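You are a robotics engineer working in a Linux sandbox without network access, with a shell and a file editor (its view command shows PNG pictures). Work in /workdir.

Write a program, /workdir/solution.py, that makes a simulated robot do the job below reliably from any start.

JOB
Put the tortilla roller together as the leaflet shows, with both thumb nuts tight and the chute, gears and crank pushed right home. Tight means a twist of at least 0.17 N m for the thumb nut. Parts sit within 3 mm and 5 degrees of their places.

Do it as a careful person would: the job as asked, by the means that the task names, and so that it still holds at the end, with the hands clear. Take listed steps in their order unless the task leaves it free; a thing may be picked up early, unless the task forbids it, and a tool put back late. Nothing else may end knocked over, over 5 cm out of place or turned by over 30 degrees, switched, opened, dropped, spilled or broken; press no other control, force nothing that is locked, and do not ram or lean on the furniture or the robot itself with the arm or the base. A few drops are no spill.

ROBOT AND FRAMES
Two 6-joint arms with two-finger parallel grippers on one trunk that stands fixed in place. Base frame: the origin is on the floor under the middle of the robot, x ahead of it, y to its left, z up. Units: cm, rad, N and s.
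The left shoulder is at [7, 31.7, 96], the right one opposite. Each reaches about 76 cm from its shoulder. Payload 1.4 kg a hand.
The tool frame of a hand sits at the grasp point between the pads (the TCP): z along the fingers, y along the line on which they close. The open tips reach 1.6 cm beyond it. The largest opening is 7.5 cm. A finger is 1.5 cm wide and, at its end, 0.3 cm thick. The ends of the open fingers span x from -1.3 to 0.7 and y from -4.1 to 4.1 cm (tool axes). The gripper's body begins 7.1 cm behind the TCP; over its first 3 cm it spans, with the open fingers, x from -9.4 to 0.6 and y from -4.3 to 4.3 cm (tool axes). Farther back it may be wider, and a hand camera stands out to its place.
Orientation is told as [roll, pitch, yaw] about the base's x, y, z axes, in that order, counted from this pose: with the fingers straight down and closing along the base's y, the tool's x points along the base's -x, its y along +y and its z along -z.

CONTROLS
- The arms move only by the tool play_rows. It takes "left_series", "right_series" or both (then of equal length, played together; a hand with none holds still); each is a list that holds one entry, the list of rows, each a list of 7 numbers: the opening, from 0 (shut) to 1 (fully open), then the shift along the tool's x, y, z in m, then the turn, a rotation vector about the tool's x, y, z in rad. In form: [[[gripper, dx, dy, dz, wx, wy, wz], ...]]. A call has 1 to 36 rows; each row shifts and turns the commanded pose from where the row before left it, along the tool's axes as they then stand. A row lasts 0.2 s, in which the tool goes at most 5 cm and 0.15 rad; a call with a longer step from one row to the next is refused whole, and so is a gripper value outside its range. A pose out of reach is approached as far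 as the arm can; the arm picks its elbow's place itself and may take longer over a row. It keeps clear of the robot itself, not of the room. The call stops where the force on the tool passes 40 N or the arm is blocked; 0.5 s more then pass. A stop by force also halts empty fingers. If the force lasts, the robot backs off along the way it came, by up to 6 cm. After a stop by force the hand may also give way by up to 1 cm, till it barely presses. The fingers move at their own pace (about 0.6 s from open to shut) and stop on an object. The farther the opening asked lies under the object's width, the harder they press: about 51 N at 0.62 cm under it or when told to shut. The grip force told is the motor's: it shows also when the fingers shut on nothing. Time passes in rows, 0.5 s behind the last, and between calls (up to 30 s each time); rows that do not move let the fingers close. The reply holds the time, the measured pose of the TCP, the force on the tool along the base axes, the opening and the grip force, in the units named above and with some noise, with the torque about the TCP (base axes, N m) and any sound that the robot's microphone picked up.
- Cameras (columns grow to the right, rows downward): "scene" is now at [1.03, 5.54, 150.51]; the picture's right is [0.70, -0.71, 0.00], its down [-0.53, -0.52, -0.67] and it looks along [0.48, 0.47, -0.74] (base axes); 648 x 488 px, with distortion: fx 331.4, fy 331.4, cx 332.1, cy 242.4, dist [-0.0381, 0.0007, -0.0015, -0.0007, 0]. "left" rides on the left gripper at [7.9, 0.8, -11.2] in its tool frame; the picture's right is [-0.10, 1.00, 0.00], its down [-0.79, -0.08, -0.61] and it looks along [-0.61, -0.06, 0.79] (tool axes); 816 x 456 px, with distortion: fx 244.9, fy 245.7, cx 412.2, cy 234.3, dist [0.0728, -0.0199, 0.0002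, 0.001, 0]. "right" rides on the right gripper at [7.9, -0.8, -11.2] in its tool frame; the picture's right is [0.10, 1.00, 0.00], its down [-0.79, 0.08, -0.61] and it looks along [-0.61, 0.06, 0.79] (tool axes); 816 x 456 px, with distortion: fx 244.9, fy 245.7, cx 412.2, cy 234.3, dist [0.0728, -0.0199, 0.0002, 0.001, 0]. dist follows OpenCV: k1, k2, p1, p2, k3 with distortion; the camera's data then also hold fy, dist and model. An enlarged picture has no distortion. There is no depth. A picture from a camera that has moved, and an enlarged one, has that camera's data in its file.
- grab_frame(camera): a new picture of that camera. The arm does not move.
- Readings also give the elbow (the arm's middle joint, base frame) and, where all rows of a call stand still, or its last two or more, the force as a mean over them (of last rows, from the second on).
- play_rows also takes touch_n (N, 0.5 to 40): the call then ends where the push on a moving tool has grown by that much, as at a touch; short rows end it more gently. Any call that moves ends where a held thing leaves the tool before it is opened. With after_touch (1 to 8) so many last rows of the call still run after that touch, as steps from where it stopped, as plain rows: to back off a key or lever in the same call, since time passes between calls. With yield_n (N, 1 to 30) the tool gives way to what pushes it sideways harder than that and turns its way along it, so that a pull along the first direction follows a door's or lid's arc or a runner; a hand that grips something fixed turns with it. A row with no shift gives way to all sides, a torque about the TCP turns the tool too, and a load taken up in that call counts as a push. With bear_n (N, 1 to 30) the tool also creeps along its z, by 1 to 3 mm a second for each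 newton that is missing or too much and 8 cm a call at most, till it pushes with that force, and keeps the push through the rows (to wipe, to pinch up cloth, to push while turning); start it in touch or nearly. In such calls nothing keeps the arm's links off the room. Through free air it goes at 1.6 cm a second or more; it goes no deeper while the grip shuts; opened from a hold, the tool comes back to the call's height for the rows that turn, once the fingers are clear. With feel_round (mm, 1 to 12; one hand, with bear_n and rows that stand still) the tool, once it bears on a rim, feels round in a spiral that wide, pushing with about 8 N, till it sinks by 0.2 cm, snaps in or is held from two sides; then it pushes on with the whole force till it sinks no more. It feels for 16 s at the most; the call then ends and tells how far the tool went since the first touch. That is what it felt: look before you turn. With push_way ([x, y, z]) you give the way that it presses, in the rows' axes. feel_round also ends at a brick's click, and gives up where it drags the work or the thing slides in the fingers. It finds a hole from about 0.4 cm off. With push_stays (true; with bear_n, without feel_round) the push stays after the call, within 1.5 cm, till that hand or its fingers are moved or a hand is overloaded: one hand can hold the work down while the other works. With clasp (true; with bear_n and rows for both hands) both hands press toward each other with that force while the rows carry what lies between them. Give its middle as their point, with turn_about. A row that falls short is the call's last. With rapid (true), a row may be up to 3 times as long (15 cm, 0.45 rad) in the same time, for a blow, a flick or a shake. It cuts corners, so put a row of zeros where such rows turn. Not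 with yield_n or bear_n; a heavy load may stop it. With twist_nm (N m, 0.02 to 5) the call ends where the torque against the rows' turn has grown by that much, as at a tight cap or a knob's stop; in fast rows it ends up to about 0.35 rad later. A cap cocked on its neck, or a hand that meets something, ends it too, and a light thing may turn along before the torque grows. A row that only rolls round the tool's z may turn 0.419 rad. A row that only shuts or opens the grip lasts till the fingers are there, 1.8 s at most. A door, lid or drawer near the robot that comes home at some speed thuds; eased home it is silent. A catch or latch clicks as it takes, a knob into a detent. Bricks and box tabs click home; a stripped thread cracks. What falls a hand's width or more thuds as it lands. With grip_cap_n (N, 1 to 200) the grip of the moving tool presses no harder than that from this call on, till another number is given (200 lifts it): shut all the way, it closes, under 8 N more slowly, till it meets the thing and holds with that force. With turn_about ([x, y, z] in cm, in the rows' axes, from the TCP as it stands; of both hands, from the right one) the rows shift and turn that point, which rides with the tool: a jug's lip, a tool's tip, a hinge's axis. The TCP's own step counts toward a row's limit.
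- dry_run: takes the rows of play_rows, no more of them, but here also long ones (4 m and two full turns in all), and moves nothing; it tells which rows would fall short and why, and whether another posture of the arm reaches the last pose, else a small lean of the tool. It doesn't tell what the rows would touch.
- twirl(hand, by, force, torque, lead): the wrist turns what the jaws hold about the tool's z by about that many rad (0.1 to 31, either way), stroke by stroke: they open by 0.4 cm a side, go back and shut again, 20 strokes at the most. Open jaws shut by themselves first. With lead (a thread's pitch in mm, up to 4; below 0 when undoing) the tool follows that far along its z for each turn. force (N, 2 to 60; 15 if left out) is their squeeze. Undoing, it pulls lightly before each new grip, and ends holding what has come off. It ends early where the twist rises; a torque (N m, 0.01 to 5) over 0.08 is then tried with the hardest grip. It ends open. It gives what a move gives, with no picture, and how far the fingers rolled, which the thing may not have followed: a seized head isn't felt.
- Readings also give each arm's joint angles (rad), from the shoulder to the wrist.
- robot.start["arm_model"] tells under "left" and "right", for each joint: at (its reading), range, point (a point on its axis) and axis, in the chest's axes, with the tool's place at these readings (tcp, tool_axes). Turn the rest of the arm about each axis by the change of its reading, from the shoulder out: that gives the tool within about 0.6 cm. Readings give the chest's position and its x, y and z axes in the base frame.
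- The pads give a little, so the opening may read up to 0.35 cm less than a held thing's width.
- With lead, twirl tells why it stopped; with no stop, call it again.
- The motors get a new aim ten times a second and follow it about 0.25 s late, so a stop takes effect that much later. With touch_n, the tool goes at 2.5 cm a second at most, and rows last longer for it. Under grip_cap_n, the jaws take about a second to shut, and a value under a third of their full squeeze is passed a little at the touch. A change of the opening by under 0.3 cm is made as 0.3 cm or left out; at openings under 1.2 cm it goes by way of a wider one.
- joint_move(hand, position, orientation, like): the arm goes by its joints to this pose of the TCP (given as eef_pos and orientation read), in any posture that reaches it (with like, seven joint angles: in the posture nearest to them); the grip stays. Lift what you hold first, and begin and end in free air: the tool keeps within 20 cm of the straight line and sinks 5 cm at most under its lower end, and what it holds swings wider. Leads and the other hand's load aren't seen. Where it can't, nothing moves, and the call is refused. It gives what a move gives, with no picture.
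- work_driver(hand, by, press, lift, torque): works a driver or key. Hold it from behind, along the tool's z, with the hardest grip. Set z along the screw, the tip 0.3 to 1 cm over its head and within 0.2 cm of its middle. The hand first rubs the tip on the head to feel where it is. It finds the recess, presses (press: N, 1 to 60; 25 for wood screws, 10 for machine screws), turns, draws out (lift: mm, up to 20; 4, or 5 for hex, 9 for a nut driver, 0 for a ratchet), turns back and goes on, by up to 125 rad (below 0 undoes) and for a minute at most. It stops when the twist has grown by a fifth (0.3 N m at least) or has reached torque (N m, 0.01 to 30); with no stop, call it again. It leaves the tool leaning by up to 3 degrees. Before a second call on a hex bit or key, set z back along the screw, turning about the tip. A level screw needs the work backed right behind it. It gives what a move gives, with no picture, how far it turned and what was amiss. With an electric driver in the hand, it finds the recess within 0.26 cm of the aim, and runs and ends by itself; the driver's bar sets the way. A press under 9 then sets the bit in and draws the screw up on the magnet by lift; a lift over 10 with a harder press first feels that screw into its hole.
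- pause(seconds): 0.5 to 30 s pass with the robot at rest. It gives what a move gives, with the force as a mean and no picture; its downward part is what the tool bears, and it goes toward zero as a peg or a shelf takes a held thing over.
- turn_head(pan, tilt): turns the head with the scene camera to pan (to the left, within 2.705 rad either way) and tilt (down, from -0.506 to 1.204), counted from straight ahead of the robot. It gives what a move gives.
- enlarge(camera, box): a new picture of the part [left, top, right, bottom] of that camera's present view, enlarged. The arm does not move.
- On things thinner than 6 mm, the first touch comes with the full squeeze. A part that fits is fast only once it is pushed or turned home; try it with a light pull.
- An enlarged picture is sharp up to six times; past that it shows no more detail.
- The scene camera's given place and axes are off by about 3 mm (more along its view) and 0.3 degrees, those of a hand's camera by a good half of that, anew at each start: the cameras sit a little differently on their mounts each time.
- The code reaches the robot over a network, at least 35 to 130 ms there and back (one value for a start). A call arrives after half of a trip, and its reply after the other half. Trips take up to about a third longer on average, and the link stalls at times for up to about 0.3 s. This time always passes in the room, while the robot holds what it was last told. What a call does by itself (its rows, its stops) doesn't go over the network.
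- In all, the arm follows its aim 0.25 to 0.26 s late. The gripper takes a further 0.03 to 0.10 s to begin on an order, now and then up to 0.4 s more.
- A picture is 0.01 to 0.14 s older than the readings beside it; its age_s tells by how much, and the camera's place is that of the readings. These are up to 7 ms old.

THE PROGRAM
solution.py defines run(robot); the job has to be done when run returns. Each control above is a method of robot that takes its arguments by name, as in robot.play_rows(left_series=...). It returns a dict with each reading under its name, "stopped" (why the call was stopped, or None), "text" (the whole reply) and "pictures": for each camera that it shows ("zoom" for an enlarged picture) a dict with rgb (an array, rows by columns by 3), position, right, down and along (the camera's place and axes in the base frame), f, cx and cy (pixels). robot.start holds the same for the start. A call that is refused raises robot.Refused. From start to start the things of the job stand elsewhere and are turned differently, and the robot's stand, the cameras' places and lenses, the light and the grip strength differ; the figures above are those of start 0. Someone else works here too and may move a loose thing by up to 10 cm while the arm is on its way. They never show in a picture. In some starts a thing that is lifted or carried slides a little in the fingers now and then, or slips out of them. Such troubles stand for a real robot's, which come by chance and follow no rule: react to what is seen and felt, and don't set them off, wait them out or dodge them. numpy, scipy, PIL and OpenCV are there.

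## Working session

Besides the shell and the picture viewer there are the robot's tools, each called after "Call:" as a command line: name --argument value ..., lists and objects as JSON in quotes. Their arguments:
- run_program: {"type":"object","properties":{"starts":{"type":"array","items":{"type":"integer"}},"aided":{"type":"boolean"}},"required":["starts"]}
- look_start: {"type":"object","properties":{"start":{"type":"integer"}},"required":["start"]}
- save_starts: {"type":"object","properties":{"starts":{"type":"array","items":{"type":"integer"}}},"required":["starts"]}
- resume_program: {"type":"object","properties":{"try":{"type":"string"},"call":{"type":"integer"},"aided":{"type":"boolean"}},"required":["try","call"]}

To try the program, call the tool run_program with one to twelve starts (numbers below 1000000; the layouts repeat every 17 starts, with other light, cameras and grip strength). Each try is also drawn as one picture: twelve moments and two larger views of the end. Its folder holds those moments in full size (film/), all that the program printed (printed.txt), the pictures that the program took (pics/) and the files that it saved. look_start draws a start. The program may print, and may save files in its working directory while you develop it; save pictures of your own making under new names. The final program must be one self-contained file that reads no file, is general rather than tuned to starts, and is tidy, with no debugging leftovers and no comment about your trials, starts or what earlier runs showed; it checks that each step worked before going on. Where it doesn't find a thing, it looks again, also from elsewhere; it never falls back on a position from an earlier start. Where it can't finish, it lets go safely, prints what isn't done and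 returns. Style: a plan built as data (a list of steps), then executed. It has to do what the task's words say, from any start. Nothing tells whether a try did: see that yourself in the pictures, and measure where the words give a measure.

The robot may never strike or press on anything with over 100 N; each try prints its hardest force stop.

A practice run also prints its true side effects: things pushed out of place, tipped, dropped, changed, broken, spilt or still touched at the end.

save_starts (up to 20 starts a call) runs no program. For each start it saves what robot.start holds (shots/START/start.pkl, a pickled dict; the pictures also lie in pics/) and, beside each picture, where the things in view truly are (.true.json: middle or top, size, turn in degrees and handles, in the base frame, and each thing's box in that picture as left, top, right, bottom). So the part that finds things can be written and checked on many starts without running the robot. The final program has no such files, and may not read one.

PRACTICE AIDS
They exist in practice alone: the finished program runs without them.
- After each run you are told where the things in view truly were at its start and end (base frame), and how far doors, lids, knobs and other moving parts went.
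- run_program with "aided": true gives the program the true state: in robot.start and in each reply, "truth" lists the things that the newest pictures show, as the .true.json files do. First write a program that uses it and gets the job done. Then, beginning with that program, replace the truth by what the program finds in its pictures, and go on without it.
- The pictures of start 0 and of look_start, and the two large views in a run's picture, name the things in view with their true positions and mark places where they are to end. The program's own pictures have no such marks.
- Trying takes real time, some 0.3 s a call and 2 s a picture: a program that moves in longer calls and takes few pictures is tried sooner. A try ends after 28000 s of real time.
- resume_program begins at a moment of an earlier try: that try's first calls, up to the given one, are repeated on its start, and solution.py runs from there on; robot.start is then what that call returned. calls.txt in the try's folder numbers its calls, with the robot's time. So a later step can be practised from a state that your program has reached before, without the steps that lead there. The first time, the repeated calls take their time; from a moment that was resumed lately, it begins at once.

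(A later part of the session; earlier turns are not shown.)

```bash
cd /workdir && cat src/a_geometry.py src/b_shape.py src/c_models.py
```

```text
import collections
import copy
import itertools

import cv2
import numpy as np
from scipy.sparse.csgraph import dijkstra
from scipy.spatial.transform import Rotation

# ---------------------------------------------------------------- geometry (cm, rad)

DEG = np.pi / 180
X, Y, Z = np.eye(3)


def rigid(R=None, p=(0, 0, 0)):
    M = np.eye(4)
    if R is not None:
        M[:3, :3] = R
    M[:3, 3] = p
    return M


def shift(x=0.0, y=0.0, z=0.0):
    return rigid(None, (x, y, z))


def rotation(vector):
    return cv2.Rodrigues(np.array(vector, float))[0]


def turn(axis, angle, about=(0, 0, 0)):
    R = rotation(np.multiply(axis, angle))
    return rigid(R, about - R @ about)


def turn_of(M):
    return Rotation.from_matrix(M[:3, :3]).as_rotvec()


def inverse(M):
    return rigid(M[:3, :3].T, -M[:3, :3].T @ M[:3, 3])


def moved(M, points):
    return np.asarray(points, float) @ M[:3, :3].T + M[:3, 3]


def norm(v):
    return float(np.linalg.norm(v))


def unit(v):
    return np.asarray(v, float) / max(norm(v), 1e-12)


def wrap(angle, period=2 * np.pi):
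    return (angle + period / 2) % period - period / 2


def nudge(twist, pivot=(0, 0, 0)):
    """The motion that turns by twist[3:] about the pivot and shifts by twist[:3]."""
    R = rotation(twist[3:])
    return rigid(R, pivot - R @ pivot + twist[:3])


def gap(A, B):
    """The twist about A's origin that takes pose A to pose B."""
    return np.concatenate([B[:3, 3] - A[:3, 3], turn_of(B @ inverse(A))])


def between(A, B, share):
    return nudge(gap(A, B) * share, A[:3, 3]) @ A


def heading(M):
    return np.arctan2(M[1, 0], M[0, 0])


def corners(low, high):
    return np.array([[x, y, z] for x in (low[0], high[0]) for y in (low[1], high[1]) for z in (low[2], high[2])])


# ---------------------------------------------------------------- shapes

ALONG_X = rigid(np.array([Y, Z, X]).T)


def circle(radius, count=32, centre=(0, 0), start=0.0, sweep=None):
    angles = start + (np.arange(count) * 2 * np.pi / count if sweep is None else np.linspace(0, sweep, count))
    return np.stack([np.cos(angles), np.sin(angles)], 1) * np.reshape(radius, (-1, 1)) + centre


def rectangle(x0, x1, y0, y1):
    return np.array([[x0, y0], [x1, y0], [x1, y1], [x0, y1]], float)


def level(outline, z):
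    return np.column_stack([outline, np.full(len(outline), z)])


def loft(rings, bores=(), at=np.eye(4), crease=26, paint=None):
    """A solid through counter-clockwise rings, listed from below; each bore is a list of rings too.
    Bends of more than `crease` degrees show as edges."""
    points, faces, lids = [], [], ([], [])
    for k, stack in enumerate([rings, *bores]):
        loops = []
        for ring in stack:
            loops.append(list(range(len(points), len(points) + len(ring))))
            points += list(ring[::-1] if k else ring)
        for low, high in zip(loops, loops[1:]):
            faces += [[[low[i - 1], low[i], high[i], high[i - 1]]] for i in range(len(low))]
        lids[0].append(loops[0][::-1])
        lids[1].append(loops[-1])
    return moved(at, points), faces + list(lids), crease, paint


def prism(outline, low, high, holes=(), **more):
    return loft([level(outline, low), level(outline, high)], [[level(h, low), level(h, high)] for h in holes], **more)


def lathe(profile, count=32, centre=(0, 0), **more):
    return loft([level(circle(r, count, centre), z) for r, z in profile], **more)


def block(low, high, **more):
    return prism(rectangle(low[0], high[0], low[1], high[1]), low[2], high[2], **more)


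class Shape:
    """The faces and edges of a rigid thing, as a camera would see them."""

    def __init__(self, *solids, paint='any'):
        self.paints = tuple(dict.fromkeys(solid[3] or paint for solid in solids))
        sides, creases, painted, count, face = [], [], [], 0, 0
        for points, faces, crease, own_paint in solids:
            for loops in faces:
                sides += [(count + loop[i - 1], count + loop[i], face) for loop in loops for i in range(len(loop))]
                creases.append(crease)
                painted.append(self.paints.index(own_paint or paint))
                face += 1
            count += len(points)
        self.points = np.vstack([solid[0] for solid in solids])
        self.low, self.high = self.points.min(0), self.points.max(0)
        self.sides = np.array(sides)
        self.first = np.searchsorted(self.sides[:, 2], np.arange(face))
        normals = np.add.reduceat(np.cross(self.points[self.sides[:, 0]], self.points[self.sides[:, 1]]), self.first)
        self.normals = normals / np.maximum(np.linalg.norm(normals, axis=1, keepdims=True), 1e-12)
        owner = {(a, b): f for a, b, f in sides}
        self.edges = np.array([(a, b, f, owner[b, a]) for a, b, f in sides if a < b])
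        bend = (self.normals[self.edges[:, 2]] * self.normals[self.edges[:, 3]]).sum(1)
        self.sharp = bend < np.cos(np.array(creases)[self.edges[:, 2]] * DEG)
        self.painted = np.array(painted)[self.edges[:, 2]]

    def seen_from(self, M):
        """Corners, face normals and face offsets in the camera's axes; an offset under 0 faces the camera."""
        points, normals = moved(M, self.points), self.normals @ M[:3, :3].T
        return points, normals, (normals * points[self.sides[self.first, 0]]).sum(1)

    def hides(self, M, spots):
        """Which of these spots (camera axes) lie behind the shape."""
        points, normals, offsets = self.seen_from(M)
        hidden = np.zeros(len(spots), bool)
        front = (offsets < -1e-6) & (np.minimum.reduceat(points[self.sides[:, 0], 2], self.first) > 0.3)
        if not front.any():
            return hidden
        flat = (points[:, :2] / np.maximum(points[:, 2:], 0.3)).astype(np.float32)
        rays = spots / spots[:, 2:]
        sides = self.sides[front[self.sides[:, 2]]]
        a, b = flat[sides[:, 0]], flat[sides[:, 1]]
        near = np.flatnonzero(((rays[:, :2] > a.min(0)) & (rays[:, :2] < a.max(0))).all(1))
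        u, v = rays[near, :1].astype(np.float32), rays[near, 1:2].astype(np.float32)
        rise = b[:, 1] - a[:, 1]
        slope = (b[:, 0] - a[:, 0]) / np.where(rise == 0, 1, rise)
        crossed = ((a[:, 1] > v) != (b[:, 1] > v)) & (u < a[:, 0] + (v - a[:, 1]) * slope)
        inside = np.logical_xor.reduceat(crossed, np.searchsorted(sides[:, 2], np.flatnonzero(front)), axis=1)
        depth = offsets[front] / np.minimum(rays[near] @ normals[front].T, -1e-9)
        hidden[near] = (inside & (depth < spots[near, 2:] - 0.04)).any(1)
        return hidden

    def edge_spots(self, M, view, most):
        """Evenly spread spots on the edges in view: the edge and the share along it, for each."""
        points, _, offsets = self.seen_from(M)
        one, other = offsets[self.edges[:, 2]] < 0, offsets[self.edges[:, 3]] < 0
        ahead = (points[self.edges[:, :2], 2] > 1).all(1)
        chosen = np.flatnonzero(((one != other) | (one & self.sharp)) & ahead)
        if not len(chosen):
            return chosen, np.zeros(0)
        a, b = points[self.edges[chosen, 0]], points[self.edges[chosen, 1]]
        lengths = np.minimum(np.linalg.norm(view.pixels(b) - view.pixels(a), axis=1), 2500) + 1e-9
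        ends = np.cumsum(lengths)
        marks = np.arange(1, ends[-1], 2.5)
        which = np.searchsorted(ends, marks)
        share = 1 - (ends[which] - marks) / lengths[which]
        keep = np.flatnonzero(view.shows(view.pixels(a[which] + (b - a)[which] * share[:, None]), 4))
        if len(keep) > most:
            keep = keep[np.linspace(0, len(keep) - 1, most).astype(int)]
        return chosen[which[keep]], share[keep]

    def on_edges(self, edges, share):
        a, b = self.points[self.edges[edges, 0]], self.points[self.edges[edges, 1]]
        return a + (b - a) * share[:, None], b - a


# ---------------------------------------------------------------- solids to keep clear of

def box(low, high, at=np.eye(4)):
    low, high = np.array(low, float), np.array(high, float)
    return at @ shift(*(low + high) / 2), (high - low) / 2, False


def rod(radius, low, high, centre=(0, 0), at=np.eye(4)):
    return at @ shift(*centre, (low + high) / 2), np.array([radius, radius, (high - low) / 2]), True


def placed(solids, pose):
    return [(pose @ M, half, is_round) for M, half, is_round in solids]


def skin(solids, step=1.2):
    """Points all over the surface of the solids."""
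    points = []
    for M, half, is_round in solids:
        marks = [np.linspace(-h, h, int(2 * h / step) + 2) for h in half]
        if is_round:
            ring = circle(half[0], 4 * int(half[0] / step + 2))
            own = np.vstack([level(ring, z) for z in marks[2]])
        else:
            own = np.stack(np.meshgrid(*marks), -1).reshape(-1, 3)
            own = own[(np.abs(own) > half - 1e-6).any(1)]
        points.append(moved(M, own))
    return np.vstack(points)


class Obstacles:
    def __init__(self, solids):
        poses = np.array([solid[0] for solid in solids])
        self.axes, self.centres = poses[:, :3, :3], poses[:, :3, 3]
        self.halves = np.array([solid[1] for solid in solids])
        self.round = np.array([solid[2] for solid in solids])
        self.spans = np.einsum('mij,mj->mi', np.abs(self.axes), self.halves)

    def distance(self, points, far):
        """How far each point lies from the nearest solid (below 0: inside), up to `far`."""
        flat = np.ascontiguousarray(points.reshape(-1, 3).T)
        least = np.full(flat.shape[1], far)
        low, high = flat.min(1) - far, flat.max(1) + far
        for k in np.flatnonzero(((self.centres + self.spans > low) & (self.centres - self.spans < high)).all(1)):
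            own = np.abs(self.axes[k].T @ flat - (self.centres[k] @ self.axes[k])[:, None])
            if self.round[k]:
                own[0], own[1] = np.hypot(own[0], own[1]), 0
            own -= self.halves[k][:, None]
            least = np.minimum(least, np.sqrt((np.maximum(own, 0) ** 2).sum(0)) + np.minimum(own.max(0), 0))
        return least.reshape(points.shape[:-1])


# ---------------------------------------------------------------- the machine and its parts
# The machine's axes: origin on the table between the studs, x to the crank's side, y to the back, z up.

TABLE, BOARD_TOP = 74.0, 0.8
BASE_TOP, AXLE_HEIGHT, WALL_TOP, STUD_TOP = 1.2, 9.5, 11.2, 13.4
WALL_X, STUD_X, AXLE_Y, ROD_Y, ROD_Z = 7.7, 7.8, 2.1, 5.42, 10.0
LEFT_END, RIGHT_END = 10.6, 11.0
TOOTH, RIDGE, FINGER_END = 2 * np.pi / 28, 2 * np.pi / 18, 1.55


def mirrored(half):
    half = np.array(half, float)
    return np.vstack([half, half[::-1] * [-1, 1]])


def spins(axis, count):
    return [turn(axis, 2 * np.pi * k / count) for k in range(count)]


def frame_shape():
    wall = mirrored([(7.2, BASE_TOP), (6.41, 10.8), (6.0, WALL_TOP), (AXLE_Y + 0.79, WALL_TOP), (AXLE_Y + 0.645, 10.82),
                     *circle(0.645, 9, (AXLE_Y, 9.51), 0, -np.pi), (AXLE_Y - 0.645, 10.82), (AXLE_Y - 0.79, WALL_TOP)])
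    window = np.vstack([circle(1.61, 9, (k * 2.17, 4.58), -k * np.pi / 2, np.pi) for k in (1, -1)])
    bends = [(8.21, 9.22), (-8.21, 9.22), (-8.21, -9.22), (8.21, -9.22)]
    rings = [level(np.vstack([circle(radius, 4, centre, k * np.pi / 2, np.pi / 2) for k, centre in enumerate(bends)]), z)
             for radius, z in ((0.19, 0.06), (0.27, 0.25), (0.27, 0.93), (0.19, 1.12), (0.02, BASE_TOP))]
    solids = [loft(rings, crease=180), block((-6.9, 6.2, BASE_TOP), (6.9, 6.78, 2.35))]
    for k in (-1, 1):
        solids += [prism(wall, k * WALL_X - 0.8, k * WALL_X + 0.8, [window], at=ALONG_X),
                   lathe([(0.39, -6.9), (0.39, 6.9)], 16, (k * ROD_Y, ROD_Z), at=ALONG_X, paint='any'),
                   lathe([(0.27, WALL_TOP), (0.27, 13.25), (0.17, STUD_TOP)], 16, (k * STUD_X, 0), crease=180, paint='any')]
        solids += [lathe([(0.54, BASE_TOP), (0.38, 1.4)], 16, (k * 6.0, y), crease=180) for y in (-8.4, 8.4)]
    return Shape(*solids, paint='green')


def frame_solids():
    solids = [box((-8.5, -9.5, 0), (8.5, 9.5, BASE_TOP)), box((-6.9, 6.2, 0), (6.9, 6.8, 2.4))]
    for k in (-1, 1):
        x = k * WALL_X
        solids += [box((x - 0.8, -7.19, 0), (x + 0.8, 7.19, 5)), box((x - 0.8, -6.9, 5), (x + 0.8, 6.9, 8.9)),
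                   box((x - 0.8, -6.55, 8.9), (x + 0.8, 6.55, WALL_TOP)),
                   rod(0.4, -6.9, 6.9, (k * ROD_Y, ROD_Z), ALONG_X), rod(0.3, WALL_TOP, STUD_TOP, (k * STUD_X, 0))]
    return solids


def grips(point, closing, approach, width, depths, tilts=range(-70, 71, 10), cost=0.0):
    """Ways to pinch a point: (the tool's pose, the width held, how poor a hold it is)."""
    found = []
    for depth in depths:
        for tilt in tilts:
            z = rotation(np.multiply(closing, tilt * DEG)) @ approach
            for y in (np.array(closing, float), np.negative(closing)):
                pose = rigid(np.array([np.cross(y, z), y, z]).T, point) @ shift(0.35 * depth - 0.06, 0, depth - FINGER_END)
                found.append((pose, width, cost + 0.5 * (max(depths) - depth)))
    return found


def all_round(ways, turns):
    return [(M @ pose, width, cost) for M in turns for pose, width, cost in ways]


class Kind:
    """A kind of part: its looks, its bulk, how it can be held and can lie, and which turns leave it the same.
    A hold that costs SLIGHT or more serves only to shift it a little."""

    def __init__(self, name, colour, shape, solids, ways, rests, alike=(np.eye(4),), axle=None):
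        self.name, self.colour, self.shape, self.solids, self.alike, self.axle = name, colour, shape, solids, np.array(alike), axle
        self.skin = skin(solids)
        self.core = np.array([moved(M, share * half * (np.arange(3) == half.argmax())) for M, half, _ in solids for share in (-0.6, 0, 0.6)])
        self.middle, self.size = (shape.low + shape.high) / 2, (shape.high - shape.low).max()
        self.grips, self.widths, self.costs = (np.array([way[k] for way in ways]) for k in range(3))
        self.rests = [shift(z=-moved(M, self.skin)[:, 2].min()) @ M @ shift(*-self.middle * [1, 1, 0]) for M in rests]


SLIGHT = 10
FULL_TURN = range(0, 360, 10)
UPRIGHT = np.eye(4)


def chute():
    wall = np.array([(-7.25, 0), (7.25, 0), (7.25, 5.8), (5.25, 5.8), (-7.25, 1.8)])
    slide = np.array([(-7.25, 0), (7.25, 5.0), (7.25, 5.3), (-7.25, 0.3)])
    shape = Shape(prism(wall, 6.4, 6.7, at=ALONG_X), prism(wall, -6.7, -6.4, at=ALONG_X),
                  prism(slide, -6.4, 6.4, at=ALONG_X, paint='any'), paint='green')
    slope = shift(0, -7.25, 0) @ turn(X, np.arctan2(5, 14.5))
    solids, ways = [box((-6.4, 0.1, 0), (6.4, 15.3, 0.28), slope)], []
    for x in (-6.55, 6.55):
        solids += [box((x - 0.15, 0.55, 0), (x + 0.15, 13.7, 1.6), slope), box((x - 0.15, -7.25, 0), (x + 0.15, 0, 1.8)),
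                   box((x - 0.15, -1, 0), (x + 0.15, 7.25, 3.8)), box((x - 0.15, 5.25, 3.8), (x + 0.15, 7.25, 5.8))]
        for y in (-4, -2.5, -1):
            ways += grips((x, y, 3.55 + 0.33 * y), X, -Z, 0.3, (0.55, 0.3), cost=-0.1 * y)
    return Kind('chute', 'any', shape, solids, ways, [UPRIGHT])


def square_end(end):
    """The chamfered square at the left end of a roller."""
    rings = [level(rectangle(-half, half, -half, half), x) for half, x in ((0.295, -end), (0.425, 0.14 - end), (0.425, -8.6))]
    return [loft(rings, at=ALONG_X), lathe([(0.6, -8.6), (0.6, -6.7)], 24, at=ALONG_X)]


def roller(name, right_end, square_right):
    solids = [lathe([(1.87, -6.7), (2.0, -6.57), (2.0, 6.57), (1.87, 6.7)], 48, at=ALONG_X), *square_end(LEFT_END)]
    if square_right:
        solids += [(moved(turn(Z, np.pi), solid[0]), *solid[1:]) for solid in square_end(right_end)]
    else:
        solids.append(lathe([(0.6, 6.7), (0.6, right_end)], 24, at=ALONG_X))
    bulk = [rod(2.0, -6.7, 6.7, at=ALONG_X), rod(0.55, -LEFT_END, right_end, at=ALONG_X)]
    ways = grips((0, 0, 0), Y, -Z, 4.0, (1.0, 0.6), range(-50, 51, 10))
    ways += [way for x in (-8.0, 8.0, 9.0) for way in grips((x, 0, 0), Y, -Z, 1.2, (0.7,), range(-60, 61, 10), SLIGHT)]
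    return Kind(name, 'pale', Shape(*solids), bulk, ways, [UPRIGHT], spins(X, 36), X)


def bar():
    pegs = [((-0.8, y - 0.6, 0), (0.8, y + 0.6, 1)) for y in (-AXLE_Y, AXLE_Y)]
    shape = Shape(prism(rectangle(-0.9, 0.9, -4, 4), 1, 2, [circle(0.34, 20)]),
                  *[block(*peg, paint='brass') for peg in pegs], paint='green')
    solids = [box((-0.9, -4, 1), (0.9, 4, 2))] + [box(*peg) for peg in pegs]
    ways = grips((0, 0, 1.55), X, -Z, 1.8, (0.5, 0.3), FULL_TURN) + grips((0, 1.5, 1.55), X, -Z, 1.8, (0.5, 0.3, 0.1), FULL_TURN, 0.2)
    ways += grips((0, 0, 1.5), Z, X, 1.0, (0.6,), cost=SLIGHT)
    for roll, yaw in itertools.product((-28, -14, 0, 14, 28), (-20, 0, 20)):
        skew, width = turn(Z, yaw * DEG) @ turn(Y, roll * DEG), 1.8 + (abs(roll) + 2 * abs(yaw)) / 100
        for y in (0, 3):
            askew = grips((0, 0, 0), X, -Z, width, (0.4,), cost=SLIGHT + (abs(roll) + abs(yaw)) / 20 + y / 6)
            ways += all_round(askew, [shift(0, y, 1.55) @ skew])
    return Kind('bar', 'green', shape, solids, ways, [UPRIGHT, turn(Y, np.pi / 2), turn(Y, np.pi)], spins(Z, 2))


def nut():
    knurl = prism(circle(np.tile([1.2, 1.153], 18), 36), 0.5, 1.6, [circle(0.315, 16)], crease=60)
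    shape = Shape(knurl, lathe([(0.81, 0), (0.81, 0.5)], paint='brass'))
    ways = grips((0, 0, 1.05), Y, -Z, 2.3, (0.6, 0.4), range(-175, 180, 5))
    return Kind('nut', 'any', shape, [rod(1.15, 0, 1.6)], ways, [UPRIGHT, turn(X, np.pi), turn(X, np.pi / 2)], spins(Z, 18), Z)


def gear():
    angles = (np.arange(28)[:, None] + 0.14 + np.array([-0.37, -0.14, 0.14, 0.37])).ravel() * TOOTH
    teeth = np.stack([np.cos(angles), np.sin(angles)], 1) * np.tile([1.95, 2.24, 2.24, 1.95], 28)[:, None]
    shape = Shape(prism(teeth, -0.8, 0.8, [rectangle(-0.475, 0.475, -0.475, 0.475)], at=ALONG_X), paint='brass')
    ways = grips((0, 0, 1.3), X, -Z, 1.6, (0.7, 0.45), (0,)) + grips((0, 0, 0), Y, -Z, 4.0, (0.6,), range(0, 91, 10), 0.6)
    ways += grips((0.45, 0, 0), Y, -Z, 4.0, (0.6, 0.3), range(-30, 91, 10), 0.8)
    alike = [M @ flip for M in spins(X, 4) for flip in spins(Z, 2)]
    return Kind('gear', 'gold', shape, [rod(2.0, -0.8, 0.8, at=ALONG_X)], all_round(ways, spins(X, 48)[:12]),
                [UPRIGHT, turn(Y, np.pi / 2)], alike, X)


def crank():
    end = (0, -6.6)
    shape = Shape(prism(circle(1.09), 0, 2.2, [rectangle(-0.455, 0.455, -0.455, 0.455)], at=ALONG_X),
                  block((0.2, -0.69, -5.75), (1.2, 0.69, -0.85)), lathe([(1.07, 0.2), (1.07, 1.2)], 32, end, at=ALONG_X),
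                  lathe([(0.9, 1.2), (1.09, 1.8), (1.09, 6.0), (0.78, 6.6)], 32, end, at=ALONG_X, paint='brass'), paint='green')
    solids = [rod(1.1, 0, 2.2, at=ALONG_X), box((0.2, -0.7, -6.6), (1.2, 0.7, 0)), rod(1.1, 0.2, 6.6, end, ALONG_X)]
    ways = grips((0.7, 0, -2.4), X, Y, 1.0, (0.8,), FULL_TURN) + grips((0.7, 0, -3.4), X, Y, 1.0, (0.8,), FULL_TURN, 0.2)
    return Kind('crank', 'green', shape, solids, ways, [turn(X, np.pi / 2), turn(X, -np.pi / 2)])


def hopper():
    plate = mirrored([(4.3, 2.5), (4.3, 0), (4.92, 0), (4.92, 1.2), (5.88, 1.2), (5.88, 0), (6.4, 0), (6.4, 3), (3.04, 3), (5.35, 7.8)])
    wall = np.array([(2.48, 2.5), (2.8, 2.5), (5.35, 7.8), (5.03, 7.8)])
    lean = shift(0, 2.64, 2.5) @ turn(X, -np.arctan2(2.55, 5.3))
    shape = Shape(*[solid for M in spins(Z, 2) for solid in (prism(plate, 6.1, 6.4, at=M @ ALONG_X), prism(wall, -6.1, 6.1, at=M @ ALONG_X))])
    half = [box((-6.4, -0.15, 0), (6.4, 0.15, 5.9), lean), box((6.1, -4, 2.5), (6.4, 4, 5.5)), box((6.1, -5, 5.5), (6.4, 5, 7.8)),
            box((6.1, -6.4, 0), (6.4, -4.3, 3)), box((6.1, 4.3, 0), (6.4, 6.4, 3))]
    ways = all_round(grips((0, 0, 4.9), Y, -Z, 0.3, (1.0,), range(-60, 61, 10)), [lean])
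    ways += [way for y in (-2, 0, 2) for way in grips((6.25, y, 6.8), X, -Z, 0.3, (1.0,), cost=0.3 + 0.2 * abs(y))]
    return Kind('hopper', 'pale', shape, [solid for M in spins(Z, 2) for solid in placed(half, M)], ways, [UPRIGHT], spins(Z, 2))


def board():
    blocks = [((-11.5, -10.2, 0), (11.5, 10.2, BOARD_TOP))]
    blocks += [((-6.5, k * y - 0.25, BOARD_TOP), (6.5, k * y + 0.25, 1.4)) for y in (1.9, 5.27, 9.07) for k in (-1, 1)]
    shape = Shape(*[block(*one) for one in blocks], paint='brass')
    return Kind('board', 'brass', shape, [box(*one) for one in blocks], [], [UPRIGHT], spins(Z, 2))


def leaflet():
    sheet, lean = ((-20.4, 0, 0.1), (20.4, 0.3, 31)), turn(X, -20 * DEG)
    return Kind('leaflet', 'any', Shape(block(*sheet, at=lean)), [box((-21, -0.3, 0), (21, 1, 32), lean), box((-21, 0, 0), (21, 14, 3))], [], [UPRIGHT])


GEAR_BLANK = Shape(lathe([(2.17, -0.8), (2.17, 0.8)], at=ALONG_X))
STUB = Shape(lathe([(0.6, -8.6), (0.6, -8.5)], 24, at=ALONG_X), square_end(LEFT_END)[0])
BOARD, LEAFLET = board(), leaflet()
FRAME, FRAME_SOLIDS = frame_shape(), frame_solids()
CHUTE, BAR, NUT, GEAR, CRANK, HOPPER = chute(), bar(), nut(), gear(), crank(), hopper()
PLAIN, FORMING = roller('plain roller', 10.0, False), roller('forming roller', RIGHT_END, True)


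# ---------------------------------------------------------------- the hand, in the tool's axes

FINGER = np.array([(-6.5, -7.6, 0.45, 2.5), (-5.0, -6.3, 0.39, 2.1), (-1.1, -3.05, 0.11, 0.67), (FINGER_END, -0.5, 0.0, 0.27)])
FINGER_EDGE = 0.6


def hand_shape(opening, with_body=True):
    """FINGER's rows give, from base to tip: z, the x of the sloping edge, the set-back of the pad and the thickness."""
    fingers = [loft([level(rectangle(x, FINGER_EDGE, *sorted(k * (opening / 2 + back + np.array([0, thick])))), z)
                     for z, x, back, thick in FINGER[0 if with_body else 1:]]) for k in (-1, 1)]
    return Shape(*fingers, *[block((-9.4, -6.5, -9.5), (0.7, 6.5, -6.5))] * with_body)


def hand_balls():
    """Balls that fill the shut hand: x, y, z, radius, and the way each goes as the hand opens."""
    balls = []
    for z in (1.42, 0.95, 0.35, -0.35, -1.1, -2.0, -3.0, -4.2, -5.5, -6.7):
        x, back, thick = (np.interp(z, FINGER[:, 0], FINGER[:, k]) for k in (1, 2, 3))
        radius = thick / 2
        across = np.linspace(x + radius, FINGER_EDGE - radius, int((FINGER_EDGE - x) / (0.45 + 1.2 * radius)) + 1)
        balls += [(u, k * (back + radius), z, radius, k) for u in across for k in (-1, 1)]
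    balls += [(x, y, -8.3, 1.6, 0) for x in (-8.2, -5.7, -3.1, -0.6) for y in (-3.2, -1.1, 1.1, 3.2)]
    balls += [(-4.44, 0, -12, 3.5, 0), (-4.44, 0, -15, 3.5, 0), (-8.2, 0, -10.5, 2.3, 0), (8.5, 0, -12.2, 2.8, 0)]
    return np.array(balls + [(x, 0, -12.6, 1.6, 0) for x in (0, 2, 4, 6)])


HAND = hand_balls()
```

```bash
cd /workdir && cat src/d_vision.py src/e_arm.py
```

```text
# ---------------------------------------------------------------- fitting shapes to pictures

def camera_pose(picture):
    u, _, v = np.linalg.svd(np.array([picture['right'], picture['down'], picture['along']], float).T)
    return rigid(u @ v, picture['position'])


def behind_balls(spots, centres, radii):
    """Which spots the balls hide from the origin."""
    ranges = np.linalg.norm(spots, axis=1, keepdims=True)
    along = spots / ranges @ centres.T
    return (((centres ** 2).sum(1) - along ** 2 < radii ** 2) & (along < ranges) & (along > 0)).any(1)


class View:
    """A picture without distortion, its camera's pose, and the (shape, pose) pairs and balls that may block it."""

    def __init__(self, picture, pose=None, blocked_by=()):
        self.pose = camera_pose(picture) if pose is None else pose
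        self.blocked_by, self.balls = list(blocked_by), None
        self.focal = np.array([picture['f'], picture.get('fy', picture['f'])], float)
        self.centre = np.array([picture['cx'], picture['cy']], float)
        rgb = np.ascontiguousarray(picture['rgb'])
        if 'dist' in picture:
            K = np.array([[self.focal[0], 0, self.centre[0]], [0, self.focal[1], self.centre[1]], [0, 0, 1]])
            maps = cv2.initUndistortRectifyMap(K, np.array(picture['dist'], float), None, K, rgb.shape[1::-1], cv2.CV_32FC1)
            rgb = cv2.remap(rgb, *maps, cv2.INTER_CUBIC, borderMode=cv2.BORDER_REPLICATE)
        self.rgb = rgb
        self.size = np.array(rgb.shape[1::-1])
        self.smooth = cv2.GaussianBlur(rgb.astype(np.float32), (0, 0), 0.7)
        opponents = np.float32([[0.5, 0.5, 0.5], [1.3, -1.3, 0], [0.6, 0.6, -1.2]])
        self.tones = cv2.transform(np.sqrt(self.smooth + 8) * 22, opponents)
        self.slopes, self.paints = {}, {}

    def paint(self, name):
        """How far each pixel has this paint's colour, from 0 to 1."""
        if name not in self.paints:
            red, green, blue = cv2.split(cv2.GaussianBlur(self.smooth, (0, 0), 0.7) + 4)
            greenness, warmth = (green - red) / (green + red), (red - blue) / (red + blue)
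            share = {'green': (greenness - 0.05) / 0.07, 'brass': (warmth - 0.25) / 0.12, 'gold': (warmth - 0.5) / 0.12,
                     'pale': np.minimum((0.35 - warmth) / 0.1, (0.1 - greenness) / 0.05), 'any': np.ones_like(red)}[name]
            self.paints[name] = np.clip(share, 0, 1)
        return self.paints[name]

    def pixels(self, spots):
        return spots[..., :2] / np.maximum(spots[..., 2:], 0.1) * self.focal + self.centre

    def project(self, points):
        return self.pixels(moved(inverse(self.pose), points))

    def on_plane(self, pixels, height):
        flat = (np.asarray(pixels, float) - self.centre) / self.focal
        rays = np.concatenate([flat, np.ones_like(flat[..., :1])], -1) @ self.pose[:3, :3].T
        return self.pose[:3, 3] + rays * (height - self.pose[2, 3]) / rays[..., 2:]

    def shows(self, pixels, border=0):
        return ((pixels >= border) & (pixels <= self.size - 1 - border)).all(-1)

    def unbounded(self):
        """The same view with nothing in the way."""
        view = copy.copy(self)
        view.blocked_by, view.balls = [], None
        return view

    def stencil(self, paint, size):
        """The same view, showing nothing but the patches of this paint, with gaps of `size` pixels closed."""
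        view, disc = copy.copy(self), cv2.getStructuringElement(cv2.MORPH_ELLIPSE, (int(size) | 1,) * 2)
        patches = cv2.morphologyEx(self.paint(paint), cv2.MORPH_CLOSE, disc)
        view.tones, view.slopes = cv2.merge([cv2.GaussianBlur(patches, (0, 0), size / 8) * 60] * 3), {}
        return view

    def edge_maps(self, step, paint):
        """How clearly an edge of this paint runs through each pixel, for eight directions, at one pixel in `step`."""
        if (step, paint) not in self.slopes:
            small, painted = (cv2.resize(image, None, fx=1 / step, fy=1 / step, interpolation=cv2.INTER_AREA)
                              for image in (self.tones, self.paint(paint)))
            gx, gy = (cv2.Sobel(small, cv2.CV_32F, *way, scale=1 / 8) for way in ((1, 0), (0, 1)))
            xx, yy, xy = (gx * gx).sum(2), (gy * gy).sum(2), (gx * gy).sum(2)
            size = np.sqrt(xx + yy) + 1e-6
            strength = size ** 2 / (size ** 2 + 7 ** 2) * cv2.dilate(painted, np.ones((3, 3), np.uint8))
            maps = [strength * np.maximum(((xx - yy) * np.cos(a) + 2 * xy * np.sin(a)) / size ** 2, 0) ** 3
                    for a in np.arange(8) * np.pi / 4]
            maps = [cv2.GaussianBlur(m, (0, 0), 0.8) - cv2.GaussianBlur(m, (0, 0), 5) for m in np.float32(maps)]
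            self.slopes[step, paint] = np.pad(np.array(maps), ((0, 0), (1, 1), (1, 1)))
        return self.slopes[step, paint]


class Outline:
    """The visible edge spots of a shape in one view, and the picture's edges near them."""

    def __init__(self, shape, pose, view, most=700):
        self.view, self.paints, self.to_camera = view, shape.paints, inverse(view.pose)
        M = self.to_camera @ pose
        edges, share = shape.edge_spots(M, view, most)
        spots = moved(M, shape.on_edges(edges, share)[0])
        clear = ~shape.hides(M, spots)
        for other, place in view.blocked_by:
            clear[clear] = ~other.hides(self.to_camera @ place, spots[clear])
        if view.balls is not None:
            clear &= ~behind_balls(spots, moved(self.to_camera, view.balls[0]), view.balls[1])
        self.edges, self.share = edges[clear], share[clear]
        self.painted = shape.painted[self.edges]
        self.points, ways = shape.on_edges(self.edges, self.share)
        self.pixels = self.at(pose)
        along = view.pixels(moved(M, self.points + ways * 0.01)) - self.pixels
        self.along = along / np.maximum(np.linalg.norm(along, axis=1, keepdims=True), 1e-12)
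        self.across = self.along[:, ::-1] * [1, -1]
        self.ways = np.round(np.arctan2(self.across[:, 1], self.across[:, 0]) * 8 / np.pi).astype(int) % 8

    def at(self, pose):
        return self.view.pixels(moved(self.to_camera @ pose, self.points))

    def agreement(self, pixels, step):
        """The mean edge strength under the spots, for a stack of places of them."""
        cell = np.floor((pixels + 0.5) / step).astype(int) + 1
        total = 0
        for k, paint in enumerate(self.paints):
            maps, own = self.view.edge_maps(step, paint), self.painted == k
            columns, rows = np.clip(cell[..., own, 0], 0, maps.shape[2] - 1), np.clip(cell[..., own, 1], 0, maps.shape[1] - 1)
            total = total + maps[self.ways[own], rows, columns].sum(-1)
        return total / max(len(self.ways), 1)

    def search(self, reach):
        """Finds the strongest few edges across each spot."""
        steps = np.arange(-reach - 2, reach + 3, dtype=np.float32)
        line = self.pixels[:, None] + self.across[:, None] * steps[:, None]
        profile = sum(cv2.remap(self.view.tones, np.float32(line + self.along[:, None] * k), None, cv2.INTER_LINEAR,
                                borderMode=cv2.BORDER_REPLICATE) for k in (-3, -1.5, 0, 1.5, 3)) / 5
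        slope = np.linalg.norm(profile[:, 2:] - profile[:, :-2], axis=2) / 2
        before, here, after = slope[:, :-2], slope[:, 1:-1], slope[:, 2:]
        painted = np.choose(self.painted[:, None], [cv2.remap(self.view.paint(name), np.float32(line), None, cv2.INTER_LINEAR)
                                                    for name in self.paints])
        peaks = np.where((here > before) & (here >= after) & (here > 2.5), here, 0) * np.maximum(painted[:, :-4], painted[:, 4:])
        places = steps[2:-2] + 0.5 * (before - after) / np.minimum(before - 2 * here + after, -1e-6)
        best = np.argsort(-peaks, axis=1)[:, :4]
        peaks = np.take_along_axis(peaks, best, 1)
        self.offsets = np.where(peaks > 0, np.take_along_axis(places, best, 1), 1e3)
        self.strengths = peaks ** 2 / (peaks ** 2 + 7 ** 2) * np.sqrt(peaks / np.maximum(peaks[:, :1], 1e-6))

    def support(self):
        """How strong an edge runs right through each spot, from 0 to 1."""
        self.search(3)
        return (self.strengths * np.exp(-0.5 * (self.offsets / 0.9) ** 2)).max(1)

    def slide(self, pose):
        return ((self.at(pose) - self.pixels) * self.across).sum(1)

    def pull(self, slide, blur):
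        """How far each spot should slide to meet its edge, and how surely."""
        apart = self.offsets - slide[:, None]
        likely = self.strengths * np.exp(-0.5 * (apart / blur) ** 2)
        total = likely.sum(1) + 1e-9
        return (likely * apart).sum(1) / total, total / (total + 0.1)


def leeway(pose, shifts, turns, axes=None):
    """The twists (columns, one sigma each) by which a pose may be wrong, along the given axes."""
    axes = np.eye(3) if axes is None else axes[:3, :3]
    return np.block([[axes * np.broadcast_to(shifts, 3), np.zeros((3, 3))],
                     [np.zeros((3, 3)), axes * np.broadcast_to(turns, 3)]])


class Fit:
    """The pose of a shape that best meets the edges in the views, starting from a guess.
    `match` is the share of its outline that is met, `weakest` that share in the direction where it is least."""

    def __init__(self, shape, guess, views, doubt, reach=None, pivot=None, most=700):
        self.shape, self.guess, self.views, self.doubt, self.most = shape, guess, views, doubt, most
        self.pivot = moved(guess, (shape.low + shape.high) / 2) if pivot is None else pivot
        self.state, self.firmness = np.zeros(doubt.shape[1]), np.eye(doubt.shape[1])
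        self.match, self.weakest, self.count = 0.0, 0.0, 0
        if reach is None:
            scale = max(view.focal[0] / norm(view.pose[:3, 3] - self.pivot) for view in views)
            reach = 3 * scale * max(np.linalg.norm(doubt[:3], 2), np.linalg.norm(doubt[3:], 2) * norm(shape.high - shape.low) / 4)
        for step, needed, span in ((8, 70, 200), (4, 24, 70), (2, 7, 16)):
            if reach > needed:
                self.sweep(min(reach, span), step)
                reach = 2.5 * step
        for span, blurs in ((10, (5, 4, 3)), (6, (2.5, 2, 1.5)), (3, (1.2, 1, 0.8))):
            if span <= max(reach, 3) * 2:
                self.settle(span, blurs)
        self.pose = self.pose_at(self.state)
        self.spread = doubt @ np.linalg.inv(self.firmness) @ doubt.T

    def pose_at(self, state):
        return nudge(self.doubt @ state, self.pivot) @ self.guess

    def outlines(self, most):
        found = [Outline(self.shape, self.pose_at(self.state), view, most) for view in self.views]
        return [outline for outline in found if len(outline.points) >= 8]

    def nudged(self):
        return [self.pose_at(self.state + step) for step in np.eye(len(self.state)) * 1e-3]

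    def sweep(self, reach, step):
        """Tries the three ways in which the doubt moves the outline most, on a grid."""
        outlines = self.outlines(250)
        if not outlines:
            return
        rates = [np.stack([o.at(pose) - o.pixels for pose in self.nudged()], -1) * 1e3 for o in outlines]
        stacked = np.concatenate(rates).reshape(-1, len(self.state))
        _, sizes, ways = np.linalg.svd(stacked, full_matrices=False)
        sizes = sizes[:3] / np.sqrt(len(stacked) / 2)
        spans = [np.arange(-n, n + 1) * step / size for size in sizes for n in [int(min(reach, 3.5 * size) / step)]]
        grid = np.stack(np.meshgrid(*spans), -1).reshape(-1, len(spans))
        states = grid[(grid ** 2).sum(1) < 14] @ ways[:len(spans)]
        score = sum(o.agreement(o.pixels + np.einsum('nak,gk->gna', rate, states, optimize=True), step) * len(o.points)
                    for o, rate in zip(outlines, rates))
        self.state = self.state + states[np.argmax(score * np.exp(-0.02 * ((states + self.state) ** 2).sum(1)))]

    def settle(self, span, blurs):
        outlines = self.outlines(self.most)
        self.count = sum(len(o.points) for o in outlines)
        if not outlines:
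            return
        for outline in outlines:
            outline.search(span)
        rates = np.concatenate([np.stack([o.slide(pose) for pose in self.nudged()], 1) * 1e3 for o in outlines])
        worth = np.concatenate([np.full(len(o.points), min(0.4, 120 / len(o.points))) for o in outlines])
        for blur in np.repeat(blurs, 3):
            pose = self.pose_at(self.state)
            pull, sure = (np.concatenate(x) for x in zip(*(o.pull(o.slide(pose), blur) for o in outlines)))
            weighted = rates.T * sure * worth / max(blur / 2, 0.6) ** 2
            self.firmness = weighted @ rates + np.eye(len(self.state))
            self.state = self.state + 1.3 * np.linalg.solve(self.firmness, weighted @ pull - self.state)
        across = np.concatenate([o.across for o in outlines])
        self.match = float(sure.mean())
        self.weakest = np.linalg.eigvals(np.linalg.solve(across.T @ across + np.eye(2), across.T * sure @ across)).real.min()


# ---------------------------------------------------------------- the arms

SIDES = {'left': 1, 'right': -1}
WIDEST = 7.5
UPPER_ARM, FOREARM, FOREARM_BEND, WRIST_LINK = 26.405, 25.22, 0.2397, 7.4
WRIST_TO_TCP = np.array([4.44, 0, 16.62])
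JOINT_AXES = (2, 1, 1, 1, 0, 2)
JOINT_STEPS = ((2, 0, 0), (0, 0, UPPER_ARM), (-FOREARM * np.sin(FOREARM_BEND), 0, FOREARM * np.cos(FOREARM_BEND)),
               (0, 0, WRIST_LINK), (0, 0, 0), WRIST_TO_TCP)
LOWEST = np.array([-2.5, -1.536, FOREARM_BEND + 0.2, -1.536, -1.536, -2.059])
HIGHEST = np.array([2.5, 2.059, 3.054, 1.536, 1.536, 2.059])
JOINT_LEVERS = np.array([45, 45, 35, 22, 17, 12])
LINK_BALLS = ([(2, (0, 0, 0), 5.5), (3, (0, 0, 0), 5.2), (4, (0, 0, 0), 4.0), (4, (-5.5, 0, 0), 4.6)]
              + [(2, np.multiply(JOINT_STEPS[2], share), 4.8) for share in (0.25, 0.5, 0.75)])
LINK_RADII = np.array([ball[2] for ball in LINK_BALLS])


def links(side, angles):
    """The poses of the six links and of the tool, for a stack of joint angles."""
    angles = np.asarray(angles, float)
    M, poses = shift(6, 30 * side, 96), []
    for k, axis in enumerate(JOINT_AXES):
        a, b = (axis + 1) % 3, (axis + 2) % 3
        joint = np.tile(np.eye(4), angles.shape[:-1] + (1, 1))
        joint[..., a, a] = joint[..., b, b] = np.cos(angles[..., k])
        joint[..., b, a], joint[..., a, b] = np.sin(angles[..., k]), -np.sin(angles[..., k])
        poses.append(M @ joint)
        M = poses[-1] @ shift(*JOINT_STEPS[k])
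    return poses + [M]


def angles_for(side, poses):
    """The joint angles for a stack of tool poses; out of reach, the elbow comes out straight."""
    R = poses[..., :3, :3]
    wrist = poses[..., :3, 3] - R @ WRIST_TO_TCP - [6, 30 * side, 96]
    swing = np.arctan2(wrist[..., 1], wrist[..., 0])
    cos, sin = np.cos(swing)[..., None], np.sin(swing)[..., None]
    outward, across = cos * R[..., 0, :] + sin * R[..., 1, :], cos * R[..., 1, :] - sin * R[..., 0, :]
    pitch = np.arctan2(outward[..., 2], R[..., 2, 2]) % (2 * np.pi)
    reach = np.hypot(wrist[..., 0], wrist[..., 1]) - 2 - WRIST_LINK * np.sin(pitch)
    height = wrist[..., 2] - WRIST_LINK * np.cos(pitch)
    fold = np.arccos(np.clip((reach ** 2 + height ** 2 - UPPER_ARM ** 2 - FOREARM ** 2) / (2 * UPPER_ARM * FOREARM), -1, 1))
    shoulder = np.arctan2(reach, height) - np.arctan2(FOREARM * np.sin(fold), UPPER_ARM + FOREARM * np.cos(fold))
    return np.stack([swing, shoulder, fold + FOREARM_BEND, pitch - shoulder - fold - FOREARM_BEND,
                     np.arcsin(np.clip(-across[..., 2], -1, 1)), np.arctan2(across[..., 0], across[..., 1])], -1)


def eased(count):
    """Shares of a way, from its first step to its end, that start and stop gently."""
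    pace = np.minimum(np.minimum(np.arange(1, count + 1), np.arange(count, 0, -1)), 3)
    return np.cumsum(pace) / pace.sum()


def zoom_box(view, points, least):
    pixels = view.project(points)
    low, high = np.clip(pixels.min(0), 0, view.size), np.clip(pixels.max(0), 0, view.size)
    half = view.size / 2 * np.clip(((high - low) / view.size).max(), least, 1)
    middle = np.clip((low + high) / 2, half, view.size - half)
    return [int(round(v)) for v in (*(middle - half), *(middle + half))]


class Link:
    """The robot's controls, and its newest readings."""

    def __init__(self, robot):
        self.robot, self.readings = robot, dict(robot.start)

    def call(self, control, **arguments):
        reply = getattr(self.robot, control)(**arguments)
        self.readings.update(reply)
        return reply


class Arm:
    """One arm, steered by where its hand truly is. The errors of its readings are learnt from its camera's views
    of the frame: those of its stand, of its joints' zeros, their sag, and their play, which moving renews."""

    STAND, ZEROS, SAG, PLAY, WOBBLE = slice(0, 6), slice(6, 12), slice(12, 14), slice(14, 20), slice(20, 26)
    SIZES = np.array([0.3, 0.3, 0.2, 0.003, 0.003, 0.005, 0.015, 0.035, 0.035, 0.035, 0.035, 0.05, 0.008, 0.008]
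                     + [0.0015, 0.003, 0.003, 0.004, 0.006, 0.008] + [0.03] * 3 + [0.001] * 3)
    BACKLASH = 0.0021
    TRAIL = np.array([0.0008, 0.0015, 0.0015, 0.003, 0.003, 0.0026])

    def __init__(self, link, name):
        self.link, self.name, self.side = link, name, SIDES[name]
        self.errors, self.spread = np.zeros(len(self.SIZES)), np.diag(self.SIZES ** 2)
        self.lens = View(link.robot.start['pictures'][name])
        self.mount = inverse(self.reading) @ self.lens.pose
        self.asked, self.lag, self.ways = self.opening, 0.0, np.zeros(6)
        self.home = self.angles

    def told(self, what):
        return self.link.readings[f'{self.name}_{what}']

    @property
    def reading(self):
        return rigid(Rotation.from_euler('xyz', self.told('orientation')).as_matrix() * [-1, 1, -1], self.told('eef_pos'))

    @property
    def opening(self):
        return self.told('opening')

    @property
    def force(self):
        return np.array(self.told('wrist_force'), float)

    @property
    def pose(self):
        return self.true_pose(self.reading, self.errors)

    @property
    def angles(self):
        return angles_for(self.side, self.pose)

    def true_pose(self, reading, errors):
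        angles = angles_for(self.side, reading)
        upper, lower = np.sin(angles[1]), np.sin(angles[1] + angles[2] - FOREARM_BEND)
        angles = angles + errors[self.ZEROS] + errors[self.PLAY]
        angles[:3] += [self.lag, *errors[self.SAG] * [upper + lower - 1.5, lower - 1]]
        return nudge(errors[self.STAND], (50, 0, TABLE)) @ links(self.side, angles)[-1] @ nudge(errors[self.WOBBLE])

    def reading_for(self, pose):
        reading = pose
        for _ in range(4):
            reading = reading @ inverse(self.true_pose(reading, self.errors)) @ pose
        return reading

    def slack(self, angles):
        """How far the joints stay from their limits."""
        read = angles - self.errors[self.ZEROS]
        return np.minimum(read - LOWEST, HIGHEST - read).min(-1)

    def balls(self, angles, opening):
        """Centres and radii of the balls that fill the hand and the forearm, for a stack of joint angles."""
        poses = links(self.side, angles)
        hand = HAND[:, :3] + np.multiply.outer(np.multiply.outer(opening, HAND[:, 4] / 2), Y)
        hand = hand @ np.swapaxes(poses[-1][..., :3, :3], -1, -2) + poses[-1][..., None, :3, 3]
        rest = np.stack([poses[k][..., :3, :] @ np.append(point, 1) for k, point, _ in LINK_BALLS], -2)
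        return np.concatenate([hand, rest], -2), np.concatenate([HAND[:, 3], LINK_RADII])

    def silhouette(self, angles, opening):
        """The same balls with those of the upper arm, for one set of joint angles."""
        centres, radii = self.balls(angles, opening)
        upper_arm = np.linspace(*(M[:3, 3] for M in links(self.side, angles)[1:3]), 6)
        return np.vstack([centres, upper_arm]), np.append(radii, np.full(6, 5.0))

    def solids(self):
        centres, radii = self.balls(self.angles, self.opening)
        hand = [box((-9.5, -6.5, -15), (0.7, 6.5, FINGER_END), self.pose), box((0, -2.5, -14.5), (10.5, 2.5, -10), self.pose)]
        return hand + [rod(r, -r, r, at=shift(*c)) for c, r in zip(centres[len(HAND):], radii[len(HAND):])]

    # ---- seeing

    def look(self, points, least=0.17):
        camera = self.pose @ self.mount
        self.lens.pose = camera
        picture = self.link.call('enlarge', camera=self.name, box=zoom_box(self.lens, points, least))['pictures']['zoom']
        return View(picture, camera, [(hand_shape(self.opening), self.pose)])

    def check_mount(self):
        """Finds how the camera sits, from the fingers that it sees."""
        fingers = hand_shape(self.opening, with_body=False)
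        view = self.look(moved(self.pose, corners((-3, -5.5, -5), (1, 5.5, 3))))
        view.pose, view.blocked_by = self.mount, []
        fit = Fit(fingers, np.eye(4), [view], leeway(np.eye(4), 0.18, 0.003))
        if fit.match > 0.4:
            self.mount = inverse(fit.pose) @ self.mount

    def camera_rates(self, errors, pivot):
        """How the camera's pose changes, as a twist about the pivot, with each error."""
        reading = self.reading
        back = inverse(self.true_pose(reading, errors))
        changes = [self.true_pose(reading, errors + step) @ back for step in np.diag(self.SIZES) * 0.01]
        return np.array([np.concatenate([moved(M, pivot) - pivot, turn_of(M)]) for M in changes]).T / (self.SIZES * 0.01)

    def doubt(self, pivot):
        rates = self.camera_rates(self.errors, pivot)
        return np.linalg.cholesky(rates @ self.spread @ rates.T)

    def learn(self, pose, spread, pivot):
        """Takes in a measured pose of the tool, whose own errors are twists about the pivot."""
        errors = self.errors
        for _ in range(3):
            rates = self.camera_rates(errors, pivot)
            M = pose @ inverse(self.true_pose(self.reading, errors))
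            miss = np.concatenate([moved(M, pivot) - pivot, turn_of(M)]) + rates @ (errors - self.errors)
            gain = self.spread @ rates.T @ np.linalg.inv(rates @ self.spread @ rates.T + spread)
            errors = self.errors + gain @ miss
        self.errors, self.spread = errors, self.spread - gain @ rates @ self.spread
        self.spread = (self.spread + self.spread.T) / 2

    def forget(self, travel):
        keep = np.ones(len(self.SIZES))
        keep[self.PLAY] = np.exp(-travel / 0.3 - travel.max() / 1.5)
        keep[self.WOBBLE] = 0.7 * np.exp(-travel.max() / 0.1)
        self.errors = self.errors * keep
        self.spread = self.spread * np.outer(keep, keep) + np.diag((1 - keep ** 2) * self.SIZES ** 2)

    # ---- moving

    def play(self, poses, openings=None, **options):
        """Plays one row for each of these true poses, leading each joint by as much as it trails.
        Returns why it stopped early, if it did."""
        openings = [self.asked] * len(poses) if openings is None else openings
        angles = angles_for(self.side, np.array([self.pose, *poses]))
        self.forget(np.abs(np.diff(angles, axis=0)).sum(0))
        targets, rows, first_ways = [self.reading], [], self.ways
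        for pose, step in zip(poses, np.diff(angles, axis=0)):
            self.ways = np.sign(step) + (self.ways - np.sign(step)) * np.exp(-np.abs(step) / 0.005)
            if abs(step[0]) > 0.0008:
                self.lag = -self.BACKLASH * np.sign(step[0])
            aim = angles_for(self.side, self.reading_for(pose))
            targets.append(links(self.side, aim + self.TRAIL * (self.ways - first_ways))[-1])
        for start, end, opening in zip(targets, targets[1:], openings):
            step = inverse(start) @ end
            count = int(max(norm(step[:3, 3]) / 4.9, norm(turn_of(step)) / 0.147) / (3 if options.get('rapid') else 1)) + 1
            for k in range(count):
                part = inverse(between(start, end, k / count)) @ between(start, end, (k + 1) / count)
                rows.append([float(np.clip(opening / WIDEST, 0, 1)), *map(float, part[:3, 3] / 100), *map(float, turn_of(part))])
        for first in range(0, len(rows), 36):
            self.asked = rows[first:first + 36][-1][0] * WIDEST
            stopped = self.link.call('play_rows', **{self.name + '_series': [rows[first:first + 36]]}, **options)['stopped']
            if stopped:
                return stopped
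        overshoot = angles_for(self.side, self.reading)[0] - aim[0]
        if overshoot * self.lag > 0:
            self.lag = np.clip(self.lag - overshoot / 2, -self.BACKLASH, self.BACKLASH)
        return None

    def line(self, start, end, pace):
        twist = gap(start, end)
        count = int(np.ceil(max(norm(twist[:3]) / pace, norm(twist[3:]) / min(pace / 15, 0.12), 0.1)))
        return [between(start, end, share) for share in eased(count + 2 * (count > 2))]

    def glide(self, target, pace=1.0, **options):
        """Goes straight to the target, by `pace` cm a row."""
        return self.play(self.line(self.pose, target, pace), **options)

    def home_in(self, target, within=0.15, tries=2, **options):
        """Goes to the target and makes up for what the joints' friction holds back."""
        for _ in range(tries):
            miss = gap(self.pose, target)
            if (norm(miss[:3]) < within and norm(miss[3:]) < within / 6) or self.glide(target, **options):
                return

    def follow(self, corners_, pace=3.5):
        """Goes through these joint angles."""
        fine = np.concatenate([np.linspace(a, b, 40) for a, b in zip(corners_, corners_[1:])])
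        tools = links(self.side, fine)[-1]
        shifts = np.linalg.norm(np.diff(tools[:, :3, 3], axis=0), axis=1) / pace
        turns = np.linalg.norm(np.diff(tools[:, :3, :3], axis=0), axis=(1, 2)) / np.sqrt(2) / 0.13
        marks = np.append(0, np.cumsum(np.maximum(shifts, turns) + 1e-9))
        steps = eased(int(marks[-1]) + 3) * marks[-1]
        return self.play(links(self.side, np.stack([np.interp(steps, marks, column) for column in fine.T], 1))[-1])

    def bear(self, way, force, rows=6, **options):
        """Creeps along the way till the tool pushes with this force."""
        step = np.diff(angles_for(self.side, np.array([self.pose, shift(*way) @ self.pose])), axis=0)[0]
        self.forget(np.abs(step))
        self.ways, self.lag = np.tanh(step / 0.005), -self.BACKLASH * np.tanh(step[0] / 0.005)
        return self.link.call('play_rows', **{self.name + '_series': [[[self.asked / WIDEST] + [0.0] * 6] * rows]}, bear_n=force,
                              push_way=[float(v) for v in way @ self.pose[:3, :3]], **options)['stopped']

    def grip(self, opening, **options):
        self.asked = float(np.clip(opening, 0, WIDEST))
        rows = [[self.asked / WIDEST] + [0.0] * 6] * 2
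        self.link.call('play_rows', **{self.name + '_series': [rows]}, **options)


class Head:
    """The scene camera, turned toward the work."""

    def __init__(self, link):
        self.link, self.correction = link, np.eye(4)
        self.lens = View(link.robot.start['pictures']['scene'])

    def face(self, point):
        way = point - self.lens.pose[:3, 3]
        self.link.call('turn_head', pan=float(np.arctan2(way[1], way[0])), tilt=float(min(np.arctan2(-way[2], norm(way[:2])), 1.2)))
        self.lens, self.correction = View(self.link.call('grab_frame', camera='scene')['pictures']['scene']), np.eye(4)

    def correct(self, motion):
        self.correction, self.lens.pose = motion @ self.correction, motion @ self.lens.pose

    def look(self, points, least=0.17):
        picture = self.link.call('enlarge', camera='scene', box=zoom_box(self.lens, points, least))['pictures']['zoom']
        return View(picture, self.correction @ camera_pose(picture))
```

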